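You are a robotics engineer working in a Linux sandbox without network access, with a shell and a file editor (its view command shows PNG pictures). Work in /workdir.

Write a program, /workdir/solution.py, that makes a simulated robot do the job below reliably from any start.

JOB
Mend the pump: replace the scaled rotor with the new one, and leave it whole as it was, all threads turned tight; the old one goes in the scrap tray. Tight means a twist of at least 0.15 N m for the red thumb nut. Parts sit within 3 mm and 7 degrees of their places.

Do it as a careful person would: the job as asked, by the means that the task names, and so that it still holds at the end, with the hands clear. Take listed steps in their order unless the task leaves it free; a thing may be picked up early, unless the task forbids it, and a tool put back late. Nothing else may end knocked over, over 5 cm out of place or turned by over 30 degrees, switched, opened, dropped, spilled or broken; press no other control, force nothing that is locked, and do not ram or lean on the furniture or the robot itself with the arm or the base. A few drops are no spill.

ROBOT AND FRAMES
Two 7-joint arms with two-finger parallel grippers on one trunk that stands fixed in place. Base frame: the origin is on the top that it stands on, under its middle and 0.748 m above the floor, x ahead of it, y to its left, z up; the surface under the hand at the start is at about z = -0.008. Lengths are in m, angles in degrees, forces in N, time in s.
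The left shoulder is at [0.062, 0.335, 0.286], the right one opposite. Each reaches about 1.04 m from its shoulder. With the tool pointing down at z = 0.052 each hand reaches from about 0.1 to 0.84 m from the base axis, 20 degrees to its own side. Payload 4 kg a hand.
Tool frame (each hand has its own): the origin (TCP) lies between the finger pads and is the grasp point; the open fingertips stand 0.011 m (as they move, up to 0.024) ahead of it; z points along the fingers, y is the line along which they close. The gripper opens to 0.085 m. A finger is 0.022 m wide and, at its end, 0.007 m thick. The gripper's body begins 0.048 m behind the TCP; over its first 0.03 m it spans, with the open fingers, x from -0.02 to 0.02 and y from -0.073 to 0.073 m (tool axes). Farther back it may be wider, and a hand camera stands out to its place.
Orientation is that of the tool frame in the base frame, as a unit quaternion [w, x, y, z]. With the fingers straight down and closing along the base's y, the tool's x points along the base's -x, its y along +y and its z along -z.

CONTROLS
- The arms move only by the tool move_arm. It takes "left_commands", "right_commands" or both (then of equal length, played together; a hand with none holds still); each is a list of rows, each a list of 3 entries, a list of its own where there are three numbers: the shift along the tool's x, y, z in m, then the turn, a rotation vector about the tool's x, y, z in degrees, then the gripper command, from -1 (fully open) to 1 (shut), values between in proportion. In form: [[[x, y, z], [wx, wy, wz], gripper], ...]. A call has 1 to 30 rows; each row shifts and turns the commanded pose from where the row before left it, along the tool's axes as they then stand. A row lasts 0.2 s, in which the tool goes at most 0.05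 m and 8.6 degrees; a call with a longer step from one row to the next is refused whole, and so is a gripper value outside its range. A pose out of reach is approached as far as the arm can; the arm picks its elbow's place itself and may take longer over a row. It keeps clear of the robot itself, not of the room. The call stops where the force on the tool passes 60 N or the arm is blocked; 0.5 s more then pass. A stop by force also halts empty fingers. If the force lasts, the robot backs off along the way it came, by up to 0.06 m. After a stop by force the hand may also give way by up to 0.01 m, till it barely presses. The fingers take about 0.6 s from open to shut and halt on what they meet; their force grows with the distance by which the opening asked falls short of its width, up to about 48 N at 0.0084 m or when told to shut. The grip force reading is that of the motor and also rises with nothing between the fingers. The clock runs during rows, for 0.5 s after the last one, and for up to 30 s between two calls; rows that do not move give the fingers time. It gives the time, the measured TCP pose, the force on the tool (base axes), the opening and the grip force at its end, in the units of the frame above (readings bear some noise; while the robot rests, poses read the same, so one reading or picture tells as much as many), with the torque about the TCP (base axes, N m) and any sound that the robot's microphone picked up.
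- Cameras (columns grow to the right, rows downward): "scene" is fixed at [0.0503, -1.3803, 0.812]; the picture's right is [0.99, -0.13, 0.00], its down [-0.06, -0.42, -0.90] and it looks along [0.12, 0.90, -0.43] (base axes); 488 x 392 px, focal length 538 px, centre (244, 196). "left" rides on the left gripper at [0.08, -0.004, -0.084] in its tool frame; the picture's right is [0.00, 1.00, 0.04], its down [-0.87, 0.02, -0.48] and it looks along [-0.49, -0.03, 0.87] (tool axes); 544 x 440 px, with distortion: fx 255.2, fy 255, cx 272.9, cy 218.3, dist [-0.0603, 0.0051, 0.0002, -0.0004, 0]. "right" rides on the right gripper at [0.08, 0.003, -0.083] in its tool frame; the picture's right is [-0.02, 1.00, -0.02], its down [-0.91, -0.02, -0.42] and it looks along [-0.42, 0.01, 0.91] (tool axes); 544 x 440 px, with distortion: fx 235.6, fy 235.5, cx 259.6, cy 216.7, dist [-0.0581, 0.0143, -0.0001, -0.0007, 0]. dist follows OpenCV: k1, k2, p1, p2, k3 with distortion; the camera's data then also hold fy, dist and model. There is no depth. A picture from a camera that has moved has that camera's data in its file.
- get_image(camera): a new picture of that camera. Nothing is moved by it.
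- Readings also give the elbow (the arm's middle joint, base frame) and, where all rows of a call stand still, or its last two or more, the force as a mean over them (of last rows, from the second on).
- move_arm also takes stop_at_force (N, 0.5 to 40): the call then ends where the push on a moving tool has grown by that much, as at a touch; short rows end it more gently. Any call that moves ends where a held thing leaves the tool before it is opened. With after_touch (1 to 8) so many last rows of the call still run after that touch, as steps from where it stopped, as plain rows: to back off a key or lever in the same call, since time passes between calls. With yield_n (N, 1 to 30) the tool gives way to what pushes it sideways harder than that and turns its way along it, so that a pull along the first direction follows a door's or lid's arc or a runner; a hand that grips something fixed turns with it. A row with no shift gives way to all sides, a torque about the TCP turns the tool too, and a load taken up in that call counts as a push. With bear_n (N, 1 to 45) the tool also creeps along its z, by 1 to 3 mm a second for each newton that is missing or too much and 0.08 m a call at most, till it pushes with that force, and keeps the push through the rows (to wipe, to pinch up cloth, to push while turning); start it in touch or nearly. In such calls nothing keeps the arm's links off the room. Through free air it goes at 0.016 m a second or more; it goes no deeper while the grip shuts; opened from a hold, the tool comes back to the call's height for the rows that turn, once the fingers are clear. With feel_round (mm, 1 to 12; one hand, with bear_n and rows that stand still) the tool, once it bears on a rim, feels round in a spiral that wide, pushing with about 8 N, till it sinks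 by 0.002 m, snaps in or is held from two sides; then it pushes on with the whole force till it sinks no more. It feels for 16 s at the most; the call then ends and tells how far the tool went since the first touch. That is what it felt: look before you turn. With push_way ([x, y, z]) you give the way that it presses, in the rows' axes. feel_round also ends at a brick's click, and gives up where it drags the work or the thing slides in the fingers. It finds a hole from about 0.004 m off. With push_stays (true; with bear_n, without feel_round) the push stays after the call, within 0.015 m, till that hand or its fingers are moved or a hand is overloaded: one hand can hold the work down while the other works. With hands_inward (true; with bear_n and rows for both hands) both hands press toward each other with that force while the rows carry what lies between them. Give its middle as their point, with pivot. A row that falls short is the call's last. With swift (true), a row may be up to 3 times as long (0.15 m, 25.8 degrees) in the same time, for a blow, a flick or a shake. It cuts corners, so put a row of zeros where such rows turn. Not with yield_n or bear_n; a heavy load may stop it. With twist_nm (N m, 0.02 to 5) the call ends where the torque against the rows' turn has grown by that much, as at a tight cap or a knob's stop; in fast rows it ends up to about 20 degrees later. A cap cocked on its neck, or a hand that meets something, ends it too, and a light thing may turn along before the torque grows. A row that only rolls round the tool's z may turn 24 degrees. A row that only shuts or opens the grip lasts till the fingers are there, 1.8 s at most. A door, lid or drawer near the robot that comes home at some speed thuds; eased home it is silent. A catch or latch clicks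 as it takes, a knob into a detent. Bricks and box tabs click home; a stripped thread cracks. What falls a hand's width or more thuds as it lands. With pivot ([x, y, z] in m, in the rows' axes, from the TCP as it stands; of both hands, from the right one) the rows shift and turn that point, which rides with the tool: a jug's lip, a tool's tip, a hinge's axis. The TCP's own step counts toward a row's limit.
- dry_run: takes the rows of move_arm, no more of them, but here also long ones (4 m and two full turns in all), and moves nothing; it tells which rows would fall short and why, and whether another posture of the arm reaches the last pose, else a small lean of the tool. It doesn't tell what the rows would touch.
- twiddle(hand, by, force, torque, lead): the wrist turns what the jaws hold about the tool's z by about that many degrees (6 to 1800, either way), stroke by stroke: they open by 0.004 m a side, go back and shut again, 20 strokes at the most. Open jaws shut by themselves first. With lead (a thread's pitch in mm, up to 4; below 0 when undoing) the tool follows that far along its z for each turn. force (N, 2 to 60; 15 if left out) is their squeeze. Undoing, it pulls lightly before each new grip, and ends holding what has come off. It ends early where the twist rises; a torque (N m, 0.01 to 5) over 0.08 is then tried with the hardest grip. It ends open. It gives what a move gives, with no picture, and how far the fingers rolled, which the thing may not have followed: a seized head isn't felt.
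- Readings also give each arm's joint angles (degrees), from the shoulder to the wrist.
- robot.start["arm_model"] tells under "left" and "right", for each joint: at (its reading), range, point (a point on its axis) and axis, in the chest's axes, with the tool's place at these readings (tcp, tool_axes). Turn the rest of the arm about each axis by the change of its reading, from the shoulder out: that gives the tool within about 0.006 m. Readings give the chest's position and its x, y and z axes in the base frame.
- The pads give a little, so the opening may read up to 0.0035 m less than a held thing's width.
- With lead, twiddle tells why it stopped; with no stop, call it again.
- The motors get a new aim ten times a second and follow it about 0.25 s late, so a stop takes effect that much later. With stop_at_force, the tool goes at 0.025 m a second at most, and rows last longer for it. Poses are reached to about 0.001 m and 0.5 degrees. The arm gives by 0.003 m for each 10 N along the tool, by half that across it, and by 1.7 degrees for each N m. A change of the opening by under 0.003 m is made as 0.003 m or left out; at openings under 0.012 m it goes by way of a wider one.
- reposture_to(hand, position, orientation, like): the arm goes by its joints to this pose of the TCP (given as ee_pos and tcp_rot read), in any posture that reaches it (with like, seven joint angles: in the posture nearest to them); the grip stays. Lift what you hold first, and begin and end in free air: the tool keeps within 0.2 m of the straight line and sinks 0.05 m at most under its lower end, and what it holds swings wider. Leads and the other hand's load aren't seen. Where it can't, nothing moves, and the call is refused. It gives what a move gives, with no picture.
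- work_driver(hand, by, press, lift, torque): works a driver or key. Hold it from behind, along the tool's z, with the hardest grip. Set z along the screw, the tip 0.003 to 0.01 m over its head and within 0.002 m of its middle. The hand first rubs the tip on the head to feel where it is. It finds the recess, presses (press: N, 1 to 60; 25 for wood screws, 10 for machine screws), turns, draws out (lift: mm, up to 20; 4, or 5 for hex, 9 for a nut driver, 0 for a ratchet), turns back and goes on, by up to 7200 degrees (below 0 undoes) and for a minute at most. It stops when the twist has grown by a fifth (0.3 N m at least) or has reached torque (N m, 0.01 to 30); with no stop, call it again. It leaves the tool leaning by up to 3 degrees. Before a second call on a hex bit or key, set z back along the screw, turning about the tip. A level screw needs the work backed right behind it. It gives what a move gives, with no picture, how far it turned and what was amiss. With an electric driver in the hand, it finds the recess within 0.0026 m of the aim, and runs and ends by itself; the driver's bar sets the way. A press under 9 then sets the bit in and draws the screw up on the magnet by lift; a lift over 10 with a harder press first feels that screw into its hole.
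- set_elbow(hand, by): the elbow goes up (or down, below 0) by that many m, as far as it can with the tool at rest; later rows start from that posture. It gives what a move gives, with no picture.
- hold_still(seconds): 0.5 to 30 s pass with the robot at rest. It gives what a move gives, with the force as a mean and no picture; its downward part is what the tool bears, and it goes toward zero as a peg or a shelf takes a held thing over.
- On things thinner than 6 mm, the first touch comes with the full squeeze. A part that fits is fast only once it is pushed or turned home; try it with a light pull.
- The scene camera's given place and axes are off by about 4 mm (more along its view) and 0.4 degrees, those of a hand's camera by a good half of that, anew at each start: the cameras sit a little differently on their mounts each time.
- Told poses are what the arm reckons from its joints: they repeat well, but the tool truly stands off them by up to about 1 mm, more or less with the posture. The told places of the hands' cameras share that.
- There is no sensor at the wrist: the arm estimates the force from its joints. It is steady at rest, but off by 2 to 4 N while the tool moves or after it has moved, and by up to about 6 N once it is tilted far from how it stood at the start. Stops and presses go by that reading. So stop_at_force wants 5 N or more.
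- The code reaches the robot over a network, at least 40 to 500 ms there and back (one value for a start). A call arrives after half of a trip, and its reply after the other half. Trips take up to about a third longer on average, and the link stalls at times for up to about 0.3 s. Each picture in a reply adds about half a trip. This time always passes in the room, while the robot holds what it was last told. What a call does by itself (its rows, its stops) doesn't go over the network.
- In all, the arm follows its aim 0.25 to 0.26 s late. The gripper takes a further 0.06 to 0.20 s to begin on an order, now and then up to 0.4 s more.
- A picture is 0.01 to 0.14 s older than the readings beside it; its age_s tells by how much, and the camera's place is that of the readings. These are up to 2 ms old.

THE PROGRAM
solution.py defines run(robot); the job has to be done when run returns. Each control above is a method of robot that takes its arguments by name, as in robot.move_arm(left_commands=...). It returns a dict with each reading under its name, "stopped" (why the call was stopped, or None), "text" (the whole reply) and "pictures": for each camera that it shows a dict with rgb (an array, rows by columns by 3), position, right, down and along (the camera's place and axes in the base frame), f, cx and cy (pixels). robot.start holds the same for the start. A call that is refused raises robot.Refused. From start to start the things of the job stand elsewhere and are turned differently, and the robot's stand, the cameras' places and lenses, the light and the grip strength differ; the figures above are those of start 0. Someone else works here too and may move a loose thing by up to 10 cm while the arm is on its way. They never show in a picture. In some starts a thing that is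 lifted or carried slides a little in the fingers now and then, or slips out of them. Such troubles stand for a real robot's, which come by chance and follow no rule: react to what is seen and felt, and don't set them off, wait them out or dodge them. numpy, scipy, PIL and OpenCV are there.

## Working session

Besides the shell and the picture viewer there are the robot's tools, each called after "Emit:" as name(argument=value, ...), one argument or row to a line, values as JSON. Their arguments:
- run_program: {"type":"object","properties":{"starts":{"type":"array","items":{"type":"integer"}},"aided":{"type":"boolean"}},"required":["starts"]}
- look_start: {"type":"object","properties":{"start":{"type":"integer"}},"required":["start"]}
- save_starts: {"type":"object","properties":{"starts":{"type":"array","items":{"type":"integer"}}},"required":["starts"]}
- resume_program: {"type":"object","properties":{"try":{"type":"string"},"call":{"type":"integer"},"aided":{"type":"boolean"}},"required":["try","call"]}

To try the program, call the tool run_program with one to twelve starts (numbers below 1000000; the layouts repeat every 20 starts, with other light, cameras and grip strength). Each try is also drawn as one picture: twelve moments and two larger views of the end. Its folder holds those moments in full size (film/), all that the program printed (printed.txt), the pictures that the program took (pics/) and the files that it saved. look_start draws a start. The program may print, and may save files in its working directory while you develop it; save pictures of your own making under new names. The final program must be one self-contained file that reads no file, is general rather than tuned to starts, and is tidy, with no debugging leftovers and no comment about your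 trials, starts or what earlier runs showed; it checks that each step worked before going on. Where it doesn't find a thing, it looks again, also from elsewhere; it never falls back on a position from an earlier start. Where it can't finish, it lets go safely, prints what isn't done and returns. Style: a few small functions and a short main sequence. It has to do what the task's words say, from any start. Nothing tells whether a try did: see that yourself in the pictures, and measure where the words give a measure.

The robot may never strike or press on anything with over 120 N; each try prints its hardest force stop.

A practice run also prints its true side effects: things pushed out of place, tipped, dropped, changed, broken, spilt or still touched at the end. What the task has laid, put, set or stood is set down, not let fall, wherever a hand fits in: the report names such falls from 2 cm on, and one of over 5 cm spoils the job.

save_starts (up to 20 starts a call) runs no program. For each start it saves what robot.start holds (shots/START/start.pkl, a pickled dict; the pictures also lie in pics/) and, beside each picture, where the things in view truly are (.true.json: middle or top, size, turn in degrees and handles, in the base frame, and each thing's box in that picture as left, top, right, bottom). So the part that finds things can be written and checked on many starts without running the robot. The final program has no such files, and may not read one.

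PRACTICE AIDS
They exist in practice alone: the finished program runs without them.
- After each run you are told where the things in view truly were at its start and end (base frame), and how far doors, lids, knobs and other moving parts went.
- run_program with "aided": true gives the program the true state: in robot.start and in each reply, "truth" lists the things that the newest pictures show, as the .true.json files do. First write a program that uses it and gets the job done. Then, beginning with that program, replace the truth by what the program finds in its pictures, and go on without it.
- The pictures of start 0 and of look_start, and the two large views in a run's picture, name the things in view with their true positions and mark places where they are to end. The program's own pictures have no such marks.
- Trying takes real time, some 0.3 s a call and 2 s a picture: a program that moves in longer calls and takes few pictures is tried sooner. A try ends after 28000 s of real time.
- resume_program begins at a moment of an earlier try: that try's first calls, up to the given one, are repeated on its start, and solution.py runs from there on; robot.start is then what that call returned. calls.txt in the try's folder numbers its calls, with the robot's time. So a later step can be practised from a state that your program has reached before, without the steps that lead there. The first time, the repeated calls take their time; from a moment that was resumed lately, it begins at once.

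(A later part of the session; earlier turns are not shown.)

```bash
cd /workdir && cat src/a_geom.py src/b_view.py
```

```text
"""Mends the cooler pump: takes it apart, swaps the scaled rotor for the new one and builds it up again."""
from contextlib import suppress
from dataclasses import dataclass, replace
from functools import cached_property
from itertools import product

import cv2
import numpy as np
from scipy import ndimage
from scipy.spatial.transform import Rotation

inv = np.linalg.inv
norm = np.linalg.norm


class Trouble(Exception):
    """A step that did not work."""


class Blocked(Trouble):
    """The hand could not get where it was to go."""


class Astray(Trouble):
    """A part lies where the hand cannot see or reach it."""


# ---------------------------------------------------------------- poses (4 x 4 matrices)

def frame(place=(0, 0, 0), yaw=0.0, pitch=0.0, roll=0.0):
    pose = np.eye(4)
    if yaw or pitch or roll:
        pose[:3, :3] = Rotation.from_euler("ZYX", [yaw, pitch, roll], degrees=True).as_matrix()
    pose[:3, 3] = place
    return pose


def nudge(change):
    """The pose for a shift (m) and a rotation vector (degrees)."""
    pose = np.eye(4)
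    pose[:3, :3] = cv2.Rodrigues(np.radians(change[3:6]))[0]
    pose[:3, 3] = change[:3]
    return pose


def pointing_down(place, facing, lean=0.0):
    """The tool pose at a place, with the camera's side facing that way."""
    return frame(place, facing, lean, 180)


def carried(pose, points):
    return np.asarray(points) @ pose[:3, :3].T + pose[:3, 3]


def raised(pose, by):
    return frame((0, 0, by)) @ pose


def at_height(pose, z):
    return raised(pose, z - pose[2, 3])


def bearing(vectors):
    return np.degrees(np.arctan2(vectors[..., 1], vectors[..., 0]))


def heading(poses):
    """Where the x axis points on the table, however far the pose is pitched."""
    return bearing(poses[..., :3, 1] * np.sign(poses[..., 2, 2:3] + 0.2)) - 90


def wrapped(angle, period=360):
    return (angle + period / 2) % period - period / 2


def turn_vector(pose):
    return Rotation.from_matrix(pose[:3, :3]).as_rotvec(degrees=True)


def distance(a, b):
    return norm(a[:3, 3] - b[:3, 3])


def tilt(poses):
    return np.degrees(np.arccos(np.clip(poses[..., 2, 2], -1, 1)))


def grid(middle, reach, step):
    """A level square of points round the middle."""
    offsets = np.arange(-reach, reach + step / 2, step)
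    return np.stack(np.meshgrid(offsets, offsets, [0], indexing="ij"), -1)[:, :, 0] + middle


# ---------------------------------------------------------------- shapes

class Prism:
    """An upright block with rounded corners, or a hole of that form. Sizes are given in mm."""

    def __init__(self, length, width, bottom, top, corner=0, x=0, y=0, yaw=0, hole=False):
        self.sizes, self.yaw, self.blade = np.array([length, width, bottom, top, corner, x, y]), yaw, width == 0
        self.corner, self.bottom, self.top, self.hole = corner / 1e3, bottom / 1e3, top / 1e3, hole
        self.core = np.array([length, width]) / 2e3 - self.corner
        self.pose = frame((x / 1e3, y / 1e3, 0), yaw)
        angles = np.radians(np.arange(1, 362, 2))
        self.outward = np.c_[np.cos(angles), np.sin(angles)]
        self.border = np.sign(self.outward) * self.core + self.corner * self.outward
        run = np.r_[0, np.cumsum(norm(np.diff(self.border, axis=0), axis=1))]
        count = int(np.clip(run[-1] / 0.003, 12, 56))
        marks = (np.arange(count) + 0.5) / count * run[-1]
        self.rim, ahead = (np.stack([np.interp(m, run, c) for c in self.border.T], 1) for m in (marks, marks + 1e-6))
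        self.along = (ahead - self.rim) / 1e-6
        self.corners = carried(self.pose, np.vstack([np.insert(self.rim, 2, z, axis=1) for z in (self.bottom, self.top)]))

    def scaled(self, by):
        return Prism(*self.sizes * by, self.yaw, self.hole)

    def hides(self, points, eye):
        """Which of the points lie behind the block as seen from the eye."""
        points, eye = carried(inv(self.pose), points), carried(inv(self.pose), eye)
        rays = (eye - points) / norm(eye - points, axis=1, keepdims=True)
        ends = np.clip(([self.bottom, self.top] - points[:, 2:]) / (rays[:, 2:] + 1e-12), 5e-4, 2)
        axis = -(points * rays)[:, :2].sum(1, keepdims=True) / (1.000001 - rays[:, 2:] ** 2)
        steps = np.c_[np.linspace(*ends.T, 12, axis=1), np.maximum(axis, 5e-4)]
        on_rays = points[:, None] + rays[:, None] * steps[..., None]
        beyond = np.abs(on_rays[..., :2]) - self.core
        depth = self.corner - norm(np.maximum(beyond, 0), axis=2) - np.minimum(beyond.max(2), 0)
        level = (on_rays[..., 2] > self.bottom - 1e-6) & (on_rays[..., 2] < self.top + 1e-6)
        return ((depth > 1e-4) & level).any(1)

    def edges(self, eye):
        """The edges that face the eye. A row holds a point, the edge's direction, and 1 on a thin bright blade."""
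        eye = carried(inv(self.pose), eye)
        away, walled = eye[:2] - self.rim, self.top > self.bottom and not self.hole
        facing = (away[:, 0] * self.along[:, 1] > away[:, 1] * self.along[:, 0]) & walled
        rows = [np.insert(np.c_[self.rim, self.along], [2, 4], [z, 0], axis=1)[facing | is_open]
                for z, is_open in ((self.top, eye[2] > self.top), (self.bottom, eye[2] < self.bottom))]
        grazed = np.diff(((eye[:2] - self.border) * self.outward).sum(1) > 0) & walled
        rows = np.vstack(rows + [(*point, z, 0, 0, 1) for point in self.border[1:][grazed]
                                 for z in np.arange(self.bottom + 0.002, self.top, 0.0025)])
        return np.c_[carried(self.pose, rows[:, :3]), rows[:, 3:] @ self.pose[:3, :3].T, np.full(len(rows), self.blade)]


def disc(diameter, bottom, top, **more):
    return Prism(diameter, diameter, bottom, top, diameter / 2, **more)


def hidden(points, eye, prisms):
    return np.any([prism.hides(points, eye) for prism in prisms if not (prism.hole or prism.blade)], axis=0)


def outline(shape):
    """Points on the upper and lower rims of a shape's blocks."""
    return np.vstack([prism.corners for prism in shape if not prism.hole])


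def fingertip(gap):
    """How far the fingertips stand ahead of the TCP at this opening."""
    return np.sqrt(0.0571 ** 2 - (gap / 2 - 0.0049) ** 2) - 0.0327


def gripper_shape(gap):
    tip, half = fingertip(gap) * 1e3, gap * 500
    pads = [Prism(23, 8, tip - 40, tip + 1, y=side * (half + 4.5)) for side in (-1, 1)]
    links = [Prism(30, 36, -70, tip - 36, y=side * (half + 19)) for side in (-1, 1)]
    return pads + links + [Prism(50, 146, -90, -50)]


# ---------------------------------------------------------------- the things of the job

def grasp(height, width, depth, lean=0, roll=0):
    """A tool pose in a part's axes, with the fingertips that deep past a point of its axis, and the width there."""
    return pointing_down((0, 0, height), 0, lean) @ frame((0, 0, depth - fingertip(width)), roll), width


@dataclass(eq=False)
class Part:
    """Lengths are those of a pump of nominal size; colours are ranges of hue, saturation and brightness."""
    name: str
    shape: list
    colour: tuple
    symmetry: int              # it looks the same when turned by this angle
    width: float = 0.0         # where the fingers take it
    hold: float = 0.0          # height of the fingertips above its foot
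    entry: float = 0.0         # how far it slides down into its seat
    seat: np.ndarray = None    # where it belongs
    pose: np.ndarray = None    # where it was last seen
    fixing: str = ""           # what holds it in its seat
    topple: float = 0.0        # its tilt when it has fallen over
    least: float = 0.40        # the likeness at which it counts as found
    soft: bool = False         # it is held lightly, so as to stay round

    def sized(self, pump, size):
        return replace(self, shape=[prism.scaled(size) for prism in self.shape], width=self.width * size,
                       hold=self.hold * size, entry=self.entry * size, seat=pump @ frame(self.seat[:3, 3] * size))

    @property
    def squeeze(self):
        """By how much the jaws aim under its width."""
        return 0.003 if self.soft else 0.010

    @property
    def thread(self):
        return THREAD_LENGTH if self.fixing == "thread" else 0.0

    @property
    def seated(self):
        return (self.seat is not None and tilt(self.pose) < 4
                and (np.abs(self.pose - self.seat)[:3, 3] < [0.004, 0.004, 0.004 + self.thread]).all())

    @property
    def lying(self):
        return tilt(self.pose) > 35

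    @property
    def spins(self):
        """The turns about its axis that make no difference to the hand."""
        return np.array([frame(yaw=yaw) for yaw in range(0, 360, 360 if self.lying else self.symmetry)])

    def rest(self, lying):
        """Its pose when it stands, or lies, at the origin."""
        points = carried(frame(pitch=self.topple * lying), outline(self.shape))
        return frame((-points[:, 0].mean(), 0, -points[:, 2].min()), 0, self.topple) if lying else frame()

    def grasps(self, leaning):
        """Ways to take it standing: straight from above, or with a leaning hand by its widest round block."""
        leans = (-35, -25, -15, 15, 25) if leaning else ()
        return [grasp(self.hold, self.width, 0)] + [grasp(*self.waist, 0.007, lean) for lean in leans]

    def lying_grasps(self):
        """Ways to take it lying: aslant so as to stand it up, across its axis, or end to end."""
        shank, length = (0.4 * self.shape[0].top, 2 * self.shape[0].corner), max(prism.top for prism in self.shape)
        return ([grasp(*self.waist, 0.004, lean) for lean in (-55, -45, -65)]
                + [grasp(*across, 0.005, lean, roll)
                   for across in (self.waist, shank) for lean in (-75, -90, -105) for roll in (0, 180)]
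                + [grasp(length / 2, length, 0.005, -90, roll) for roll in (-90, 90)])

    @property
    def waist(self):
        block = max(self.shape, key=lambda prism: prism.corner)
        return max(block.top - 0.004, 0.015), max(self.width, 2 * block.corner)


BLACK = (-180, 0, 0), (180, 0.42, 0.85)
GREY = (-180, 0, 0.45), (180, 0.25, 1.7)
PALE = (-180, 0, 0.6), (180, 0.24, 9)
RED = (-18, 0.22, 0.12), (25, 1, 9)
ORANGE = (4, 0.3, 0.4), (38, 1, 9)
YELLOW = (26, 0.25, 0.25), (62, 1, 9)
BROWN = (16, 0.22, 0.1), (52, 1, 9)
ROUND = 15

IMPELLER = [disc(36, 32, 32), disc(10.5, 31, 52.3), *(Prism(35, 0, 41, 41, yaw=yaw) for yaw in (0, 60, 120))]
COVER_SHAPE = [Prism(102.6, 49, 0, 5.8), disc(21.5, 5.8, 22.5), disc(15, 0, 22.5, hole=True),
               disc(8, 0, 5.8, x=38, hole=True), disc(8, 0, 5.8, x=-38, hole=True)]
STRAINER = Part("strainer", [Prism(114.4, 59.2, 0, 41)], BLACK, 180,
                width=0.0595, hold=0.018, entry=0.035, seat=frame((0, 0, 0.051)), fixing="snap")
RING = Part("filter ring", [disc(43, 0, 18.5), disc(23.3, 0, 18.5, hole=True)], YELLOW, ROUND,
            width=0.043, hold=0.006, entry=0.017, seat=frame((0, 0, 0.0655)), topple=90, soft=True)
NUTS = [Part("thumb nut", [disc(22.2, 1.5, 14.8), disc(6.7, 0, 14.8, hole=True)], RED, ROUND,
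             width=0.0222, hold=0.003, entry=0.014, seat=frame((x, 0, 0.0652)), fixing="thread", topple=90, least=0.32)
        for x in (0.038, -0.038)]
COVER = Part("cover", COVER_SHAPE, PALE, 180, width=0.0217, hold=0.009, entry=0.02, seat=frame((0, 0, 0.059)))
OLD_ROTOR = Part("scaled rotor", [disc(19.7, 0.5, 30), *IMPELLER], BROWN, 60,
                 width=0.0113, hold=0.0435, entry=0.042, seat=frame((0, 0, 0.0175)), topple=75, least=0.18)
NEW_ROTOR = replace(OLD_ROTOR, name="new rotor", shape=[disc(17.5, 0.5, 30), *IMPELLER], colour=PALE)
TRAY = Part("scrap tray", [Prism(125, 97, 24, 24, 10)], ORANGE, 180, least=0.35)
BODY = Part("pump body", [Prism(110, 60, 0, 59), Prism(160, 22, 0, 8), Prism(12, 116, 20, 40),
                          disc(8, 59, 79, x=38), disc(8, 59, 79, x=-38)], BLACK, 180, seat=frame())
TRAY_FLOOR = 0.004
THREAD_PITCH = 0.00125
THREAD_LENGTH = 0.007


# ---------------------------------------------------------------- seeing

class Camera:
    """What all pictures of the hand camera share: the error of its mount and the colour of the table."""

    def __init__(self):
        self.error, self.greys = np.zeros(6), []


class View:
    """A picture of the hand camera, with the pose of the tool when it was taken."""

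    def __init__(self, camera, picture, tool, gap):
        self.camera, self.tool, self.gripper = camera, tool, gripper_shape(gap)
        self.told = frame(picture["position"])
        self.told[:3, :3] = Rotation.from_matrix(np.c_[picture["right"], picture["down"], picture["along"]]).as_matrix()
        self.focal = np.array([picture["f"], picture.get("fy", picture["f"])])
        self.centre = np.array([picture["cx"], picture["cy"]])
        self.lens = picture.get("dist", np.zeros(5))
        self.rgb = cv2.GaussianBlur(np.asarray(picture["rgb"], np.float32), (0, 0), 0.8)
        self.light = cv2.GaussianBlur(np.asarray(picture["rgb"], np.float32) ** 2, (0, 0), 0.8)
        slopes = (cv2.Scharr(self.rgb, -1, 1, 0) + 1j * cv2.Scharr(self.rgb, -1, 0, 1)) / 32
        self.busy = ndimage.gaussian_filter((np.abs(slopes) ** 2).sum(2), 0.8)
        self.grain = ndimage.gaussian_filter((slopes ** 2).sum(2), 0.8) / (self.busy + 16)
        camera.greys.append(np.median(self.rgb[:len(self.rgb) // 2], axis=(0, 1)))

    @property
    def pose(self):
        return self.told @ nudge(self.camera.error)

    @cached_property
    def bare(self):
        """The bare table: the largest smooth patch of its colour."""
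        smooth = (self.busy < 4 * np.percentile(self.busy, 40) + 6) & self.coloured(GREY)
        specks = ndimage.label(~smooth)[0]
        smooth |= (np.bincount(specks.ravel()) < 12)[specks]
        patches = ndimage.label(ndimage.binary_erosion(smooth, iterations=7, border_value=1))[0]
        largest = np.bincount(patches.ravel(), minlength=2)[1:].argmax() + 1
        return ndimage.binary_dilation(patches == largest, iterations=7)

    def coloured(self, colour):
        hsv = cv2.cvtColor((self.rgb + 1) / np.median(self.camera.greys, axis=0), cv2.COLOR_RGB2HSV)
        hsv[..., 0] = wrapped(hsv[..., 0])
        return ((hsv >= colour[0]) & (hsv <= colour[1])).all(2)

    def pixels(self, points):
        """Where points show in the picture, as column + 1j * row."""
        x, y, z = np.moveaxis(carried(inv(self.pose), points), -1, 0)
        ray = (x + 1j * y) / np.maximum(z, 1e-3)
        k1, k2, p1, p2, k3 = self.lens
        r2 = np.minimum(np.abs(ray) ** 2, 3.5)
        ray = ray * (1 + r2 * (k1 + r2 * (k2 + r2 * k3)) + 2 * (p2 * ray.real + p1 * ray.imag)) + (p2 + 1j * p1) * r2
        return ray.real * self.focal[0] + self.centre[0] + 1j * (ray.imag * self.focal[1] + self.centre[1])

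    def trace(self, edges, pose):
        """The pixels of edge points and the unit steps across the edges."""
        here = self.pixels(carried(pose, edges[:, :3]))
        along = self.pixels(carried(pose, edges[:, :3] + 1e-4 * edges[:, 3:6])) - here
        return here, 1j * along / (np.abs(along) + 1e-12)

    def facing_edges(self, shape, pose):
        eye = carried(inv(pose), self.pose[:3, 3])
        edges = np.vstack([prism.edges(eye) for prism in shape if not prism.blade or tilt(pose) < 35])
        return edges[~hidden(edges[:, :3], eye, shape)]

    def visible_edges(self, shape, pose):
        edges = self.facing_edges(shape, pose)
        return edges[self.shows(carried(pose, edges[:, :3]))]

    def shows(self, points):
        """Which points lie in the picture and not behind the gripper."""
        behind = hidden(carried(inv(self.tool), points), carried(inv(self.tool), self.pose[:3, 3]), self.gripper)
        return sample(np.ones(self.grain.shape, bool), self.pixels(points)) & ~behind

    def edges_near(self, edges, pose, reach):
        """By how many pixels the picture's edge misses each edge point, and how distinct it is (0 to 1)."""
        pixels, across = self.trace(edges, pose)
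        steps = np.arange(-reach - 2, reach + 2.1, 0.5)
        line = (pixels[:, None] + across[:, None] * steps).astype(np.complex64)
        light = cv2.remap(self.light, line.real.copy(), line.imag.copy(), cv2.INTER_CUBIC, borderMode=cv2.BORDER_REPLICATE)
        light /= np.sqrt(4 * light.mean(1, keepdims=True).clip(0) + 400)
        crest = norm(np.maximum(light[:, 3:-3] - (light[:, :-6] + light[:, 6:]) / 2, 0), axis=2)
        slope = np.where(edges[:, 6:], 2 * crest, norm(light[:, 4:-2] - light[:, 2:-4], axis=2))
        before, peak, after = slope[:, :-2], slope[:, 1:-1], slope[:, 2:]
        clear = ((peak > before) & (peak >= after)) * peak ** 2 / (peak ** 2 + 100)
        best = np.arange(len(pixels)), np.argmax(clear * np.exp(-(steps[4:-4] / reach) ** 2), axis=1)
        fine = 0.25 * (after - before)[best] / np.maximum((2 * peak - before - after)[best], 1e-3)
        return steps[4:-4][best[1]] + np.clip(fine, -0.25, 0.25), clear[best]


def sample(image, pixels):
    """The image's values at these pixels, and zero outside it."""
    columns, rows = np.rint(pixels.real).astype(int), np.rint(pixels.imag).astype(int)
    inside = (columns >= 2) & (columns < image.shape[1] - 2) & (rows >= 2) & (rows < image.shape[0] - 2)
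    return image[rows * inside, columns * inside] * inside


def fit(shape, pose, views, slack, reaches=(5, 3, 2, 1.5), camera_slack=(0,) * 6):
    """Moves a shape until its edges lie on those in the views.

    slack tells how far it may shift (m) and turn (degrees) along level axes, and by what share it may grow.
    With camera_slack the error of the camera's mount is corrected as well.
    """
    camera, slack = views[0].camera, np.r_[slack, camera_slack]
    axes, error = frame(pose[:3, 3], heading(pose)), camera.error
    moves = np.diag(slack)[slack > 0]
    amounts = np.zeros(len(moves))

    def apply(amounts):
        change = amounts @ moves
        camera.error = error + change[7:]
        return axes @ nudge(change) @ np.diag([1 + change[6]] * 3 + [1]) @ inv(axes) @ pose

    def traced(now):
        return np.hstack([view.trace(edges, now) for view, edges in seen])

    for reach in reaches:
        now = apply(amounts)
        seen = [(view, edges) for view in views if len(edges := view.visible_edges(shape, now))]
        if not seen:
            break
        miss, clear = np.hstack([view.edges_near(edges, now, reach) for view, edges in seen])
        here, across = traced(now)
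        rates = np.array([((traced(apply(amounts + unit / 100))[0] - here) / across).real * 100 for unit in np.eye(len(moves))])
        step = np.zeros(len(moves))
        for _ in range(4):
            weighted = rates * clear / (1 + ((miss - step @ rates) / (0.3 * reach)) ** 2)
            step = np.linalg.solve(weighted @ rates.T + np.eye(len(moves)), weighted @ miss - amounts)
        amounts = amounts + step
    return apply(amounts)


def all_round(agreement, across):
    """The mean agreement of edge points with a picture, less what is owed to edges of one direction alone."""
    mean = agreement.mean(-1)
    return mean - np.abs((agreement * across ** 2).mean(-1) - mean * (across ** 2).mean())


def likeness(part, pose, view, shade=0.0):
    """How well the view shows the part at this pose, from 0 to 1, by its edges and, but for the shade, its colour."""
    edges = view.visible_edges(part.shape, pose)
    if len(edges) < 8:
        return 0.0
    pixels, across = view.trace(edges, pose)
    miss, clear = view.edges_near(edges, pose, 2)
    inside = pixels.mean() + np.outer([0.5, 0.75], pixels - pixels.mean())
    hue = np.clip(2 * sample(view.coloured(part.colour), inside).mean(), shade, 1)
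    agreement = (sample(view.grain, pixels) / across ** 2).real * np.exp(-miss ** 2 / 2) * (clear > 0)
    return hue * all_round(agreement, across) * len(edges) / (len(edges) + 8)


def best_fit(part, starts, view, slack, shade=0.0):
    """Fits the part from several starts, with a liking for the first. Gives the best likeness and its pose."""
    poses = [fit(part.shape, start, [view], slack) for start in starts]
    scores = [likeness(part, pose, view, shade) - 0.04 * (pose is not poses[0]) for pose in poses]
    return max(scores), poses[np.argmax(scores)]


def guesses(part, view, cells, rests):
    """The few poses, each one of the rests at one of the cells, at which the view looks most like the part."""
    middle = carried(rests[0], outline(part.shape)).mean(0) * [0, 0, 1]
    hint = ndimage.uniform_filter(1.0 * (view.coloured(part.colour) & ~view.bare), 13)
    cells = cells[sample(hint, view.pixels(cells + middle)) > 0.15]
    cells = cells[view.shows(cells + middle)]
    tiles = np.floor(cells[:, :2] / 0.08) @ [1, 1000]
    found = []
    for tile in (cells[tiles == key] for key in np.unique(tiles)):
        scores = []
        for rest in rests:
            edges = view.facing_edges(part.shape, frame(tile.mean(0)) @ rest)[::2]
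            across = view.trace(edges, frame(tile.mean(0)) @ rest)[1]
            grain = sample(view.grain, view.pixels(tile[:, None] + carried(rest, edges[:, :3])))
            scores.append(all_round((grain / across ** 2).real, across))
        rest, cell = np.unravel_index(np.argmax(scores), np.shape(scores))
        found.append((np.max(scores), frame(tile[cell]) @ rests[rest]))
    return [pose for score, pose in sorted(found, key=lambda guess: -guess[0])[:3] if score > 0.12]
```

```bash
cd /workdir && cat src/c_map.py src/d_hand.py
```

```text
MIDDLE = (0.4, 0)    # of the room in front of the robot


def spot_strainer(views):
    """The strainer's pose, grown to the pump's size, if at least two views agree on it."""
    lid = replace(STRAINER, shape=[Prism(112, 58, 41, 41)])
    cells = grid((*MIDDLE, 0.045), 0.42, 0.005).reshape(-1, 3)
    cells = cells[sum(sample(view.bare, view.pixels(cells + [0, 0, 0.02])) for view in views) < 2]
    rests = [frame(yaw=yaw) for yaw in range(0, 180, 6)]
    best, found = 0.38, None
    for guess in [guess for view in views[-2:] for guess in guesses(lid, view, cells, rests)]:
        pose = fit(STRAINER.shape, guess, views, (0.01, 0.01, 0.008, 0, 0, 5, 0.05), (8, 5, 3, 2))
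        scores = [likeness(STRAINER, fit(STRAINER.shape, pose, [view], (0.002, 0.002, 0.002, 0, 0, 0, 0)), view)
                  for view in views]
        if sorted(scores)[-2] > best and 0.8 < norm(pose[:, 0]) < 1.2 and abs(pose[2, 3] - 0.045) < 0.03:
            best, found = sorted(scores)[-2], pose
    return found


# ---------------------------------------------------------------- the table and the room on it

class Table:
    """Knows how high things stand on the table, and so where there is room for the hand and for parts."""

    CELL = 0.005
    LEVELS = np.arange(0, 0.13, 0.02)

    def __init__(self, z, posts, parts):
        self.z, self.posts, self.parts = z, posts, parts
        self.cells = grid((*MIDDLE, z), 0.6, self.CELL)
        self.votes = np.zeros((len(self.LEVELS), *self.cells.shape[:2]))

    def add(self, view):
        """Wherever a view shows bare table, nothing stands in its line of sight."""
        self.votes += [sample(view.bare, view.pixels(self.cells + [0, 0, level])) for level in self.LEVELS]

    def index(self, points):
        places = np.rint((points[..., :2] - self.cells[0, 0, :2]) / self.CELL).astype(int)
        return tuple(np.moveaxis(places.clip(0, len(self.cells) - 1), -1, 0))

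    def others(self, part):
        return [other for other in self.parts if other is not part and other.pose is not None]

    def footprint(self, points):
        hull = cv2.convexHull(np.int32(np.c_[self.index(points)[::-1]]))
        return cv2.fillConvexPoly(np.zeros(self.cells.shape[:2]), hull, 1) > 0

    def taken(self, leaving_out):
        """For each level, the cells in which something stands or may stand."""
        unknown = np.logical_and.accumulate(self.votes < 2)
        known = np.zeros_like(unknown)
        for part in self.others(None):
            for block in part.shape:
                points = carried(part.pose, block.corners)
                below = self.LEVELS < points[:, 2].max() - self.z - 0.004
                known[below] |= self.footprint(points) & (part is not leaving_out)
                if block is part.shape[0]:
                    unknown[~below] &= ndimage.distance_transform_edt(~self.footprint(points)) * self.CELL > 0.03
        for post in self.posts:
            known |= norm(self.cells[..., :2] - post, axis=2) < 0.055
        return known | unknown

    def open_cells(self, middle, reach, step):
        """The points round the middle at which nothing big and tall stands."""
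        cells = grid((*middle[:2], self.z), reach, step)
        return cells[ndimage.distance_transform_edt(self.votes.max(0) == 0)[self.index(cells)] * self.CELL < 0.04]

    def crowding(self, poses, balls, leaving_out):
        """By how much balls (x, y, z, radius) that ride with each pose come too near to things or the table."""
        room = np.array([ndimage.distance_transform_edt(~level) - ndimage.distance_transform_edt(level)
                         for level in self.taken(leaving_out)]) * self.CELL
        middles = np.swapaxes(poses[..., :3, :3] @ balls[:, :3].T + poses[..., :3, 3:], -1, -2)
        heights, radii = middles[..., 2] - self.z, balls[:, 3]
        levels = np.digitize(heights - radii / 2, self.LEVELS[1:])
        return (radii + 0.025 - room[(levels, *self.index(middles))]).clip(0) + 10 * (1.3 * radii - 0.005 - heights).clip(0)


def locate(part, views, cells, upset=False, perched=False):
    """Likenesses and poses, the best first, at which at least two of the views show the part over one of the cells.

    It stands on the table, unless it may be upset, or perched aslant on top of something.
    """
    found = []
    for lying, level in product({False, upset and part.topple > 0}, (0, 0.012, 0.036, 0.06, 0.084) if perched else (0,)):
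        yaws = range(0, 360, 12) if lying else range(0, part.symmetry, {ROUND: ROUND, 60: 10, 180: 6}[part.symmetry])
        rests = [frame((0, 0, level), yaw) @ part.rest(lying) for yaw in yaws]
        rise, lean = (0.012, 12) if level else (0.0005, 0)
        hits = [best_fit(part, [guess], view, (0.004, 0.004, 0, lean, lean, 6, 0))
                for view in views for guess in guesses(part, view, cells, rests)]
        poses = [fit(part.shape, pose, views, (0.008, 0.008, rise, lean, lean, 6, 0), (8, 5, 3, 2, 1.5))
                 for score, pose in hits if score > 0.6 * part.least]
        found += [(sorted(likeness(part, pose, view) for view in views)[-2] * (0.85 if level else 1), pose) for pose in poses]
    found.sort(key=lambda hit: -hit[0])
    note('locate', part.name, [(round(float(a), 2), q[:3, 3].round(3), round(tilt(q))) for a, q in found[:2]], found=found)
    return [(score, pose) for score, pose in found if score > 0.7 * part.least]


# ---------------------------------------------------------------- the hand

FULL_GAP = 0.085
WRIST = 0.309
PLAIN_POSTURE = [0, 10, 0, 50, 0, 90, 0]


def between(start, end, count):
    """So many evenly spaced poses, the last one at the end."""
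    turn = turn_vector(inv(start) @ end)
    return [frame((end - start)[:3, 3] * share) @ start @ nudge(np.r_[0, 0, 0, turn * share])
            for share in np.arange(1, count + 1) / count]


class Hand:
    def __init__(self, robot, side):
        self.robot, self.side, self.camera, self.opening = robot, side, Camera(), FULL_GAP
        self.shoulder = np.add(robot.start["arm_model"][side]["point"][1], robot.start["chest position"])
        self.posts = np.array([(0, 0), self.shoulder[:2] * [1, -1]])    # the trunk and the other arm's base
        self.load, self.held = None, None                                # a part, and its pose in the tool's axes
        self.mirror, self.contorted = (1 if side == "right" else -1), False
        self.read(robot.start)

    def read(self, reply):
        self.pose = frame(reply[self.side + "_ee_pos"])
        self.pose[:3, :3] = Rotation.from_quat(np.roll(reply[self.side + "_tcp_rot"], -1)).as_matrix()
        self.push, self.torque = reply[self.side + "_force"][2], reply[self.side + "_torque"][2]
        self.gap, self.text = reply[self.side + "_finger_gap"], reply["text"]
        *_, wrist_bend, wrist_roll = reply[self.side + "_joint angles"]
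        self.wrist = self.mirror * wrist_roll
        self.contorted |= wrist_bend < 0 or "out of reach" in self.text

    def order(self, control, **arguments):
        """Calls a control of the robot. Tells why the arm stopped early, if it did."""
        try:
            reply = control(**arguments)
        except self.robot.Refused as refusal:
            raise Blocked(f"a move was refused ({refusal})") from refusal
        self.read(reply)
        if "out of reach" in self.text:
            raise Blocked("a pose was out of reach")
        return reply["stopped"]

    def play(self, steps, **options):
        """Makes steps, each given in the tool's axes. Tells why the arm stopped early, if it did."""
        grip = float(np.clip(1 - 2 * self.opening / FULL_GAP, -1, 1))
        rows, owed = [], np.zeros(3)
        for step in steps:
            shift = (owed + step[:3, 3]).round(4)    # the robot takes whole tenths of a millimetre
            owed = (owed + step[:3, 3] - shift) @ step[:3, :3]
            rows.append([shift.tolist(), turn_vector(step).tolist(), grip])
        for first in range(0, len(rows), 30):
            if stopped := self.order(self.robot.move_arm, **{self.side + "_commands": rows[first:first + 30]}, **options):
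                return stopped
        return None

    def move(self, *goals, pace=0.04, **options):
        poses, gap = [self.pose], self.gap
        for goal in goals:
            count = max(distance(poses[-1], goal) / pace, norm(turn_vector(inv(poses[-1]) @ goal)) / 8, 0.1)
            poses += between(poses[-1], goal, int(np.ceil(count)))
        stopped = self.play([inv(a) @ b for a, b in zip(poses, poses[1:])] + [frame()] * 2, **options)
        if self.load and self.gap < gap - 0.003:
            raise Trouble(f"the {self.load.name} slipped out of the fingers")
        return stopped

    def go(self, *goals, **options):
        """A move that must not be stopped."""
        stopped = self.move(*goals, **options)
        if "left the tool" in self.text and (not self.load or self.load.soft):    # only said reliably of a firm grip
            stopped = self.move(goals[-1], **options)
        if stopped:
            raise Blocked(stopped)

    def lower(self, *goals, force=6):
        """Moves gently and tells whether the tool touched something on the way."""
        return bool(self.move(*goals, pace=0.004, stop_at_force=force))

    def roll(self, angle, lead=0.0, pace=11.5, rest=0, **options):
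        """Rolls the tool about its own axis, going ahead by the lead for each turn."""
        count = max(1, int(np.ceil(abs(angle) / pace)))
        return self.play([frame((0, 0, lead * angle / 360 / count), angle / count)] * count + [frame()] * rest, **options)

    def jaws(self, opening):
        self.opening = opening
        self.play([frame()])

    def park(self):
        """Lifts the hand high out of the other one's way. A contorted arm gets its plain posture back."""
        place = pointing_down(self.shoulder + [0.46, 0, 0.33], 0, -33)
        with suppress(Blocked):
            self.go(at_height(self.pose, max(0.36, self.pose[2, 3])))
            if not self.contorted:
                self.go(*self.swing(place))
        if self.contorted:
            self.order(self.robot.reposture_to, hand=self.side, position=place[:3, 3].tolist(), like=PLAIN_POSTURE,
                       orientation=np.roll(Rotation.from_matrix(place[:3, :3]).as_quat(), 1).tolist())
            self.contorted = False

    def look(self):
        return View(self.camera, self.robot.get_image(camera=self.side)["pictures"][self.side], self.pose, self.gap)

    def outward(self, places):
        return bearing(places - self.shoulder)

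    def twist(self, poses):
        """How far the wrist is rolled from its middle at these poses."""
        return wrapped(heading(poses) - self.outward(poses[..., :3, 3] - WRIST * poses[..., :3, 2]))

    def elbow_room(self, places):
        return norm(places[..., None, :2] - self.posts, axis=-1).min(-1) - 0.172

    def strain(self, poses, margin=0.0):
        """By how much the poses lie beyond the arm's reach, less a margin."""
        stretch = norm(poses[..., :3, 3] - WRIST * poses[..., :3, 2] - self.shoulder, axis=-1)
        room = self.elbow_room(poses[..., :3, 3] - WRIST / 2 * poses[..., :3, 2])
        excess = np.array([0.262 - stretch, stretch - 0.715, (np.abs(self.twist(poses)) - 150) / 1e3, -room])
        return (excess + margin).clip(0).sum(0)

    def over(self, place, z, twist):
        """A pose to look from, as nearly above the place as the arm reaches with ease."""
        spots = grid((*place[:2], z), 0.5, 0.01).reshape(-1, 3)
        reach = norm((spots - self.shoulder)[:, :2], axis=1)
        spots = spots[(reach > 0.26) & (reach < np.interp(z, [0.15, 0.35], [0.66, 0.55])) & (self.elbow_room(spots) > 0.04)]
        spot = spots[norm(spots[:, :2] - place[:2], axis=1).argmin()]
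        return pointing_down(spot, self.outward(spot) + twist)

    def swing(self, goal, bend=0.0):
        """Poses on a way to the goal, bent sideways, along which the wrist does not roll through its stop."""
        line, start, end = goal[:3, 3] - self.pose[:3, 3], self.twist(self.pose), self.twist(goal)
        start = self.wrist + wrapped(start - self.wrist)
        turn = end - start + wrapped(heading(goal) - end - heading(self.pose) + start)
        sideways = np.cross(line, [0, 0, 1]) / (norm(line) + 1e-9) * bend
        count = int(max((norm(line) + 2 * abs(bend)) / 0.036, abs(turn) / 7.5)) + 1
        shares = np.arange(1, count + 1) / count
        leans = between(frame(-self.pose[:3, 3]) @ self.pose, frame(yaw=-turn) @ frame(-goal[:3, 3]) @ goal, count)
        return np.array([frame(self.pose[:3, 3] + line * share + sideways * np.sin(np.pi * share), turn * share) @ lean
                         for share, lean in zip(shares, leans)])


def hand_balls(gap):
    """Balls (x, y, z, radius) in the tool's axes that stand for fingers, knuckles, body, wrist and camera."""
    return np.array([(0, side * (gap / 2 + out), z, radius) for side in (-1, 1)
                     for out, z, radius in ((0.004, 0.01, 0.012), (0.02, -0.035, 0.022))]
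                    + [(0, 0, -0.1, 0.05), (0, 0, -0.2, 0.05), (0, 0, -WRIST, 0.05), (0.085, 0, -0.1, 0.04)])
```

```bash
cd /workdir && sed -n 1,270p src/e_job.py
```

```text
# ---------------------------------------------------------------- getting to know the pump

LOOKOUTS = [(0.5, -0.02, 115), (0.25, -0.08, 105), (0.28, 0.1, 125), (0.3, 0.15, 30), (0.45, 0.0, -60),
            (0.55, -0.2, 30), (0.25, -0.2, 0), (0.3, -0.3, -100), (0.5, -0.3, -60)]    # x, y and the wrist's twist


def find_pump(hand):
    """Looks over the table from one place after another. Gives the strainer's rough pose and the views."""
    views = []
    hand.go(at_height(hand.pose, 0.36))
    for *place, twist in LOOKOUTS:
        hand.go(*hand.swing(hand.over(place, 0.35, twist)))
        views.append(hand.look())
        if len(views) > 2 and (strainer := spot_strainer(views)) is not None:
            return strainer, views
    raise Trouble("the pump was not found")


def touch_top(hand, top, facing):
    """Feels by how much a surface lies above where it was seen. Also gives a view from close by."""
    hand.opening = 0.02
    touch = raised(pointing_down(top, facing), fingertip(hand.opening))
    hand.go(*hand.swing(raised(touch, 0.045)), raised(touch, 0.02))
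    view = hand.look()
    if not hand.lower(raised(touch, -0.02)):
        raise Trouble("the pump was not felt where it was seen")
    rise = hand.pose[2, 3] - touch[2, 3]
    hand.go(raised(touch, 0.04))
    return rise, view


def measure_pump(hand, strainer, views):
    """Looks at the strainer from all sides and touches its top, which also trues up the camera.

    Gives the pose of the pump's foot and the pump's size against the nominal one.
    """
    mount = 0.0015, 0.0015, 0.004, 0.3, 0.3, 0.3
    for height, twist in ((0.27, 120), (0.27, 0), (0.27, -120), (0.12, -90), (0.12, 0), (0.12, 90)):
        hand.go(*hand.swing(hand.over(strainer[:3, 3], strainer[2, 3] + height, twist)))
        views.append(hand.look())
    strainer = fit(STRAINER.shape, strainer, views[-6:], (0.01, 0.01, 0.01, 0, 0, 5, 0.05), (10, 6, 4, 2, 1.5), mount)
    top = carried(strainer, [0, 0, STRAINER.shape[0].top])
    facing = hand.outward(top) + wrapped(heading(strainer) - hand.outward(top), 180)
    rise, close = touch_top(hand, top, facing)
    hand.camera.error = np.zeros(6)
    strainer = fit(STRAINER.shape, raised(strainer, rise), views[-6:] + [close],
                   (0.003, 0.003, 0.0001, 0, 0, 2, 0.02), (12, 8, 5, 3, 2, 1.5), mount)
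    size = norm(strainer[:, 0])
    note('pump', strainer[:3, 3], size, rise, hand.camera.error, likeness(STRAINER, strainer, close))
    foot = strainer[:3, 3] - [0, 0, STRAINER.seat[2, 3] * size]
    return frame(foot, facing + wrapped(heading(strainer) - facing, 180)), size


# ---------------------------------------------------------------- threads

STROKE = 90     # in a wider stroke the fingers would rub on the cover's boss
TIGHT = 0.2


def wind_back(hand, nut, way):
    """Rolls the open hand back for a new stroke that way (1 tightens) and grips the nut again."""
    stopped = hand.roll(wrapped(heading(hand.pose) - heading(nut.seat), 180) - way * STROKE / 2)
    if stopped or norm((hand.pose - nut.pose)[:2, 3]) > 0.0035:
        raise Trouble("the hand got off the middle of a thumb nut")
    hand.jaws(nut.width - nut.squeeze)


def loosen_grip(hand, nut):
    """Opens the fingers just clear of the nut, and tells what twist they put on it until then."""
    gripping = hand.torque
    hand.jaws(nut.width + 0.0065)
    return gripping - hand.torque


def comes_off(hand):
    """Whether the hand follows a light pull upward. If not, it eases back."""
    before = hand.pose[2, 3]
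    for pull in 0.003, 0.006:
        hand.play([frame((0, 0, -0.003)), frame()])
        if hand.pose[2, 3] - before < 0.65 * pull:
            hand.play([frame((0, 0, pull))])
            return False
    return True


def unscrew(hand, nut):
    """Turns the nut back until it can be lifted."""
    loosen_grip(hand, nut)
    for stroke in range(45):
        wind_back(hand, nut, -1)
        hand.roll(-STROKE, THREAD_PITCH)
        if stroke % 3 == 2 and comes_off(hand):
            return
        loosen_grip(hand, nut)
    raise Trouble("a thumb nut did not come off")


def screw_tight(hand, nut):
    """Turns the nut down until it has borne enough twist twice. Only a reading at rest can be trusted for that."""
    twists = []
    loosen_grip(hand, nut)
    for _ in range(60):
        wind_back(hand, nut, 1)
        hand.roll(STROKE - 8, THREAD_PITCH, twist_nm=0.3)
        hand.roll(8, pace=2, rest=2)
        twists.append(loosen_grip(hand, nut))
        if sum(twist > TIGHT for twist in twists[-5:]) > 1:
            note('twists', np.round(twists, 2))
            return
    raise Trouble("a thumb nut did not get tight")


# ---------------------------------------------------------------- choosing grips, places and ways

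class Planner:
    """Weighs poses of the hand against the room on the table and the arm's reach."""

    def __init__(self, hand, worker, table, pump):
        self.hand, self.worker, self.table, self.pump = hand, worker, table, pump
        self.shunned = []    # tool poses at which the hand was blocked

    def strain(self, tools):
        nearness = [0.04 - norm((tools - pose) * [0.04, 0.04, 0.15, 1], axis=(1, 2)) for pose in self.shunned]
        return np.max([self.hand.strain(tools), self.hand.strain(raised(tools, 0.06)), *nearness], axis=0)

    def awkwardness(self, tools, gap, part):
        crowding = self.table.crowding(tools, hand_balls(gap), part)
        return 300 * (crowding ** 2).sum(1) + 2000 * self.strain(tools) + 20 * self.hand.strain(tools, 0.05)

    def way(self, goal):
        """Poses on a way to the goal that bends round what is tall."""
        bends = np.array([0, 0.06, -0.06, 0.12, -0.12])
        ways = [self.hand.swing(goal, bend) for bend in bends]
        costs = self.awkwardness(np.vstack(ways), self.hand.opening, self.hand.load)
        costs = np.split(costs, np.cumsum([len(way) for way in ways]))
        return ways[np.argmin([cost.max() + cost.mean() + abs(bend) for cost, bend in zip(costs, bends)])]

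    def plan(self, part, grasps, targets, costs=0.0, spins=None):
        """The least awkward way to bring the part to one of the targets: (grasp, width, target), or None."""
        spins, plans = part.spins[:spins], []
        for pose, width in grasps:
            takes, puts = part.pose @ spins @ pose, targets @ pose
            tools = np.vstack([takes, puts])
            awkward = self.awkwardness(tools, width + 0.018, part) + (180 - tilt(tools)) / 10
            rolling = np.abs(self.hand.twist(takes)[:, None] - self.hand.twist(puts)) + np.abs(self.hand.twist(puts)) / 3
            total = awkward[:len(takes), None] + awkward[len(takes):] + costs + rolling / 1500
            take, put = np.unravel_index(total.argmin(), total.shape)
            if self.strain(np.array([puts[put]] + [takes[take]] * (not self.hand.load))).max() < 0.003:
                plans.append((total.min(), spins[take] @ pose, width, targets[put] @ inv(spins[take])))
        note('plan', part.name, [(round(float(p[0]), 1), round(180 - tilt(p[1])), round(p[2] * 1e3), round(tilt(p[3]))) for p in sorted(plans, key=lambda p: p[0])[:4]])
        return min(plans, key=lambda plan: plan[0])[1:] if plans else None

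    def plan_aside(self, part, grasps, spins=None):
        """A way to a free place near the pump that is handy for the working hand. The part stands there if it can."""
        places = self.table.open_cells(self.pump[:3, 3], 0.36, 0.015)
        offside = np.abs(norm((places - self.worker.shoulder)[:, :2], axis=1) - 0.47) - 0.12
        offside = np.maximum(offside, 0.08 - self.worker.elbow_room(places)).clip(0)
        remote = norm(places - self.pump[:3, 3], axis=1) + 8 * offside
        turns = heading(self.pump) + np.arange(-135, 181, 45)
        spots = (np.array([frame(place) for place in places])[:, None] @ [frame(yaw=turn) for turn in turns]).reshape(-1, 4, 4)
        targets, costs = [], []
        for lying in {False, part.lying}:
            pose, width = (part.lying_grasps() if lying else part.grasps(False))[0]
            footprint = np.vstack([carried(part.rest(lying), outline(part.shape))[::6, :2], [0, 0]])
            crowding = self.table.crowding(spots, np.insert(footprint, [2, 2], [0.015, 0.012], axis=1), part).max(1)
            targets.append(spots @ part.rest(lying))
            costs.append(np.repeat(remote, len(turns)) + 1500 * crowding ** 2 + 9 * lying
                         + self.awkwardness(targets[-1] @ pose, width + 0.018, part) / 2)
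        return self.plan(part, grasps, np.vstack(targets), np.hstack(costs), spins)


# ---------------------------------------------------------------- finding, taking and putting

class Fitter:
    """Works on the parts with one hand. The mate, with the other hand, only fetches what has gone astray."""

    TRIES = 8

    def __init__(self, planner, mate=None):
        self.hand, self.table, self.planner, self.mate = planner.hand, planner.table, planner, mate
        self.goal = None    # the tool pose of the latest taking or putting

    def rise(self, height):
        if self.hand.pose[2, 3] < self.table.z + height - 0.003:
            self.hand.go(at_height(self.hand.pose, self.table.z + height), pace=0.02)

    def travel(self, goal):
        """Goes up, across above everything, and down to the goal."""
        hand = self.hand
        if norm((goal - hand.pose)[:2, 3]) > 0.008 or norm(turn_vector(inv(goal) @ hand.pose)) > 10:
            clear = 0.1 + (np.abs(carried(hand.held, outline(hand.load.shape))[:, 2]).max() if hand.load else 0.03)
            self.rise(clear)
            hand.go(*self.planner.way(at_height(goal, max(self.table.z + clear, goal[2, 3]))))
        if distance(goal, hand.pose) > 0.002:
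            hand.go(goal, pace=0.02)

    def limber_up(self):
        if self.hand.contorted:
            with suppress(Blocked):
                self.hand.park()

    def look_down(self, place, height, twist):
        self.limber_up()
        self.travel(self.hand.over(place, self.table.z + height, twist))
        view = self.hand.look()
        self.table.add(view)
        return view

    def sees(self, part, view, lifts=(0,)):
        """Whether the view shows the part about where it was, or that much higher. Notes its exact pose if so."""
        slack = (0.0007, 0.0007, 0.002, 0, 0, 0, 0) if part.seated and part.thread else (0.002, 0.002, 0, 0, 0, 4, 0)
        yaws = (0, 20, -20) if part.symmetry == 60 and not part.lying else (0,)
        starts = [part.pose @ frame((0, 0, lift), yaw) for lift in lifts for yaw in yaws]
        score, pose = best_fit(part, starts, view, slack, 0.3 if part.seated else 0.7)
        note('sees', part.name, round(score, 2), ((pose - part.pose)[:3, 3] * 1e3).round(1), part=part, pose=pose)
        if score < 0.7 * part.least:
            return False
        part.pose = pose
        return True

    def find(self, part):
        """Looks for a part where it was, then in and on its seat, and then searches for it."""
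        last = part.pose
        if self.sees(part, self.look_down(last[:3, 3], 0.17, 0)):
            return
        if part.seat is not None and norm((last - part.seat)[:2, 3]) < 0.06:
            part.pose = part.seat
            if self.sees(part, self.look_down(part.seat[:3, 3], 0.17, 0), (0, part.thread, part.entry)):
                return
        part.pose = last
        self.search(part, last[:2, 3])

    def sightings(self, part, near):
        """Yields what looks like the part: round about a place, also on top of things, and then all over the table."""
        step = 0.0025 if part.symmetry < 180 else 0.004
        views = [self.look_down(near, 0.24, twist) for twist in (-110, 0, 110)]
        yield from locate(part, views, self.table.open_cells(near, 0.3, step), upset=True)
        yield from locate(part, views, self.table.open_cells(near, 0.12, step), upset=True, perched=True)
        for *place, twist in np.multiply(LOOKOUTS, [1, self.hand.mirror, self.hand.mirror]):
            views.append(self.look_down(place, 0.28, twist))
            yield from locate(part, views[-3:], self.table.open_cells(MIDDLE, 0.55, step), upset=True)

    def search(self, part, near):
        wrong = [other.pose for other in self.table.others(part) if other.width]
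        for _, pose in self.sightings(part, near):
            if all(distance(pose, other) > 0.02 for other in wrong):
                if self.inspect(part, pose[:3, 3]):
                    return
                wrong.append(pose)
        raise Astray(f"the {part.name} was not found")

    def inspect(self, part, place):
        """Whether close views from three sides show the part at this place. Notes its pose if so."""
        views = [self.look_down(place, place[2] - self.table.z + 0.14, twist) for twist in (90, 0, -90)]
        found = locate(part, views, self.table.open_cells(place, 0.025, 0.002), True, True)
        if found and found[0][0] > part.least:
            part.pose = found[0][1]
            return True
        return False

    def reach_for(self, part, pose, width):
        """Brings the open fingers round the part, watching on the way that it stays where it was."""
        hand, planned = self.hand, part.pose
        self.limber_up()
        hand.opening, self.goal = min(FULL_GAP, width + 0.018), part.pose @ pose
        for height in 0.075, 0.028:
            self.travel(raised(part.pose @ pose, height))
            if not self.sees(part, hand.look()) or norm((part.pose - planned) * [0.03, 0.03, 0.03, 1]) > 0.008:
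```

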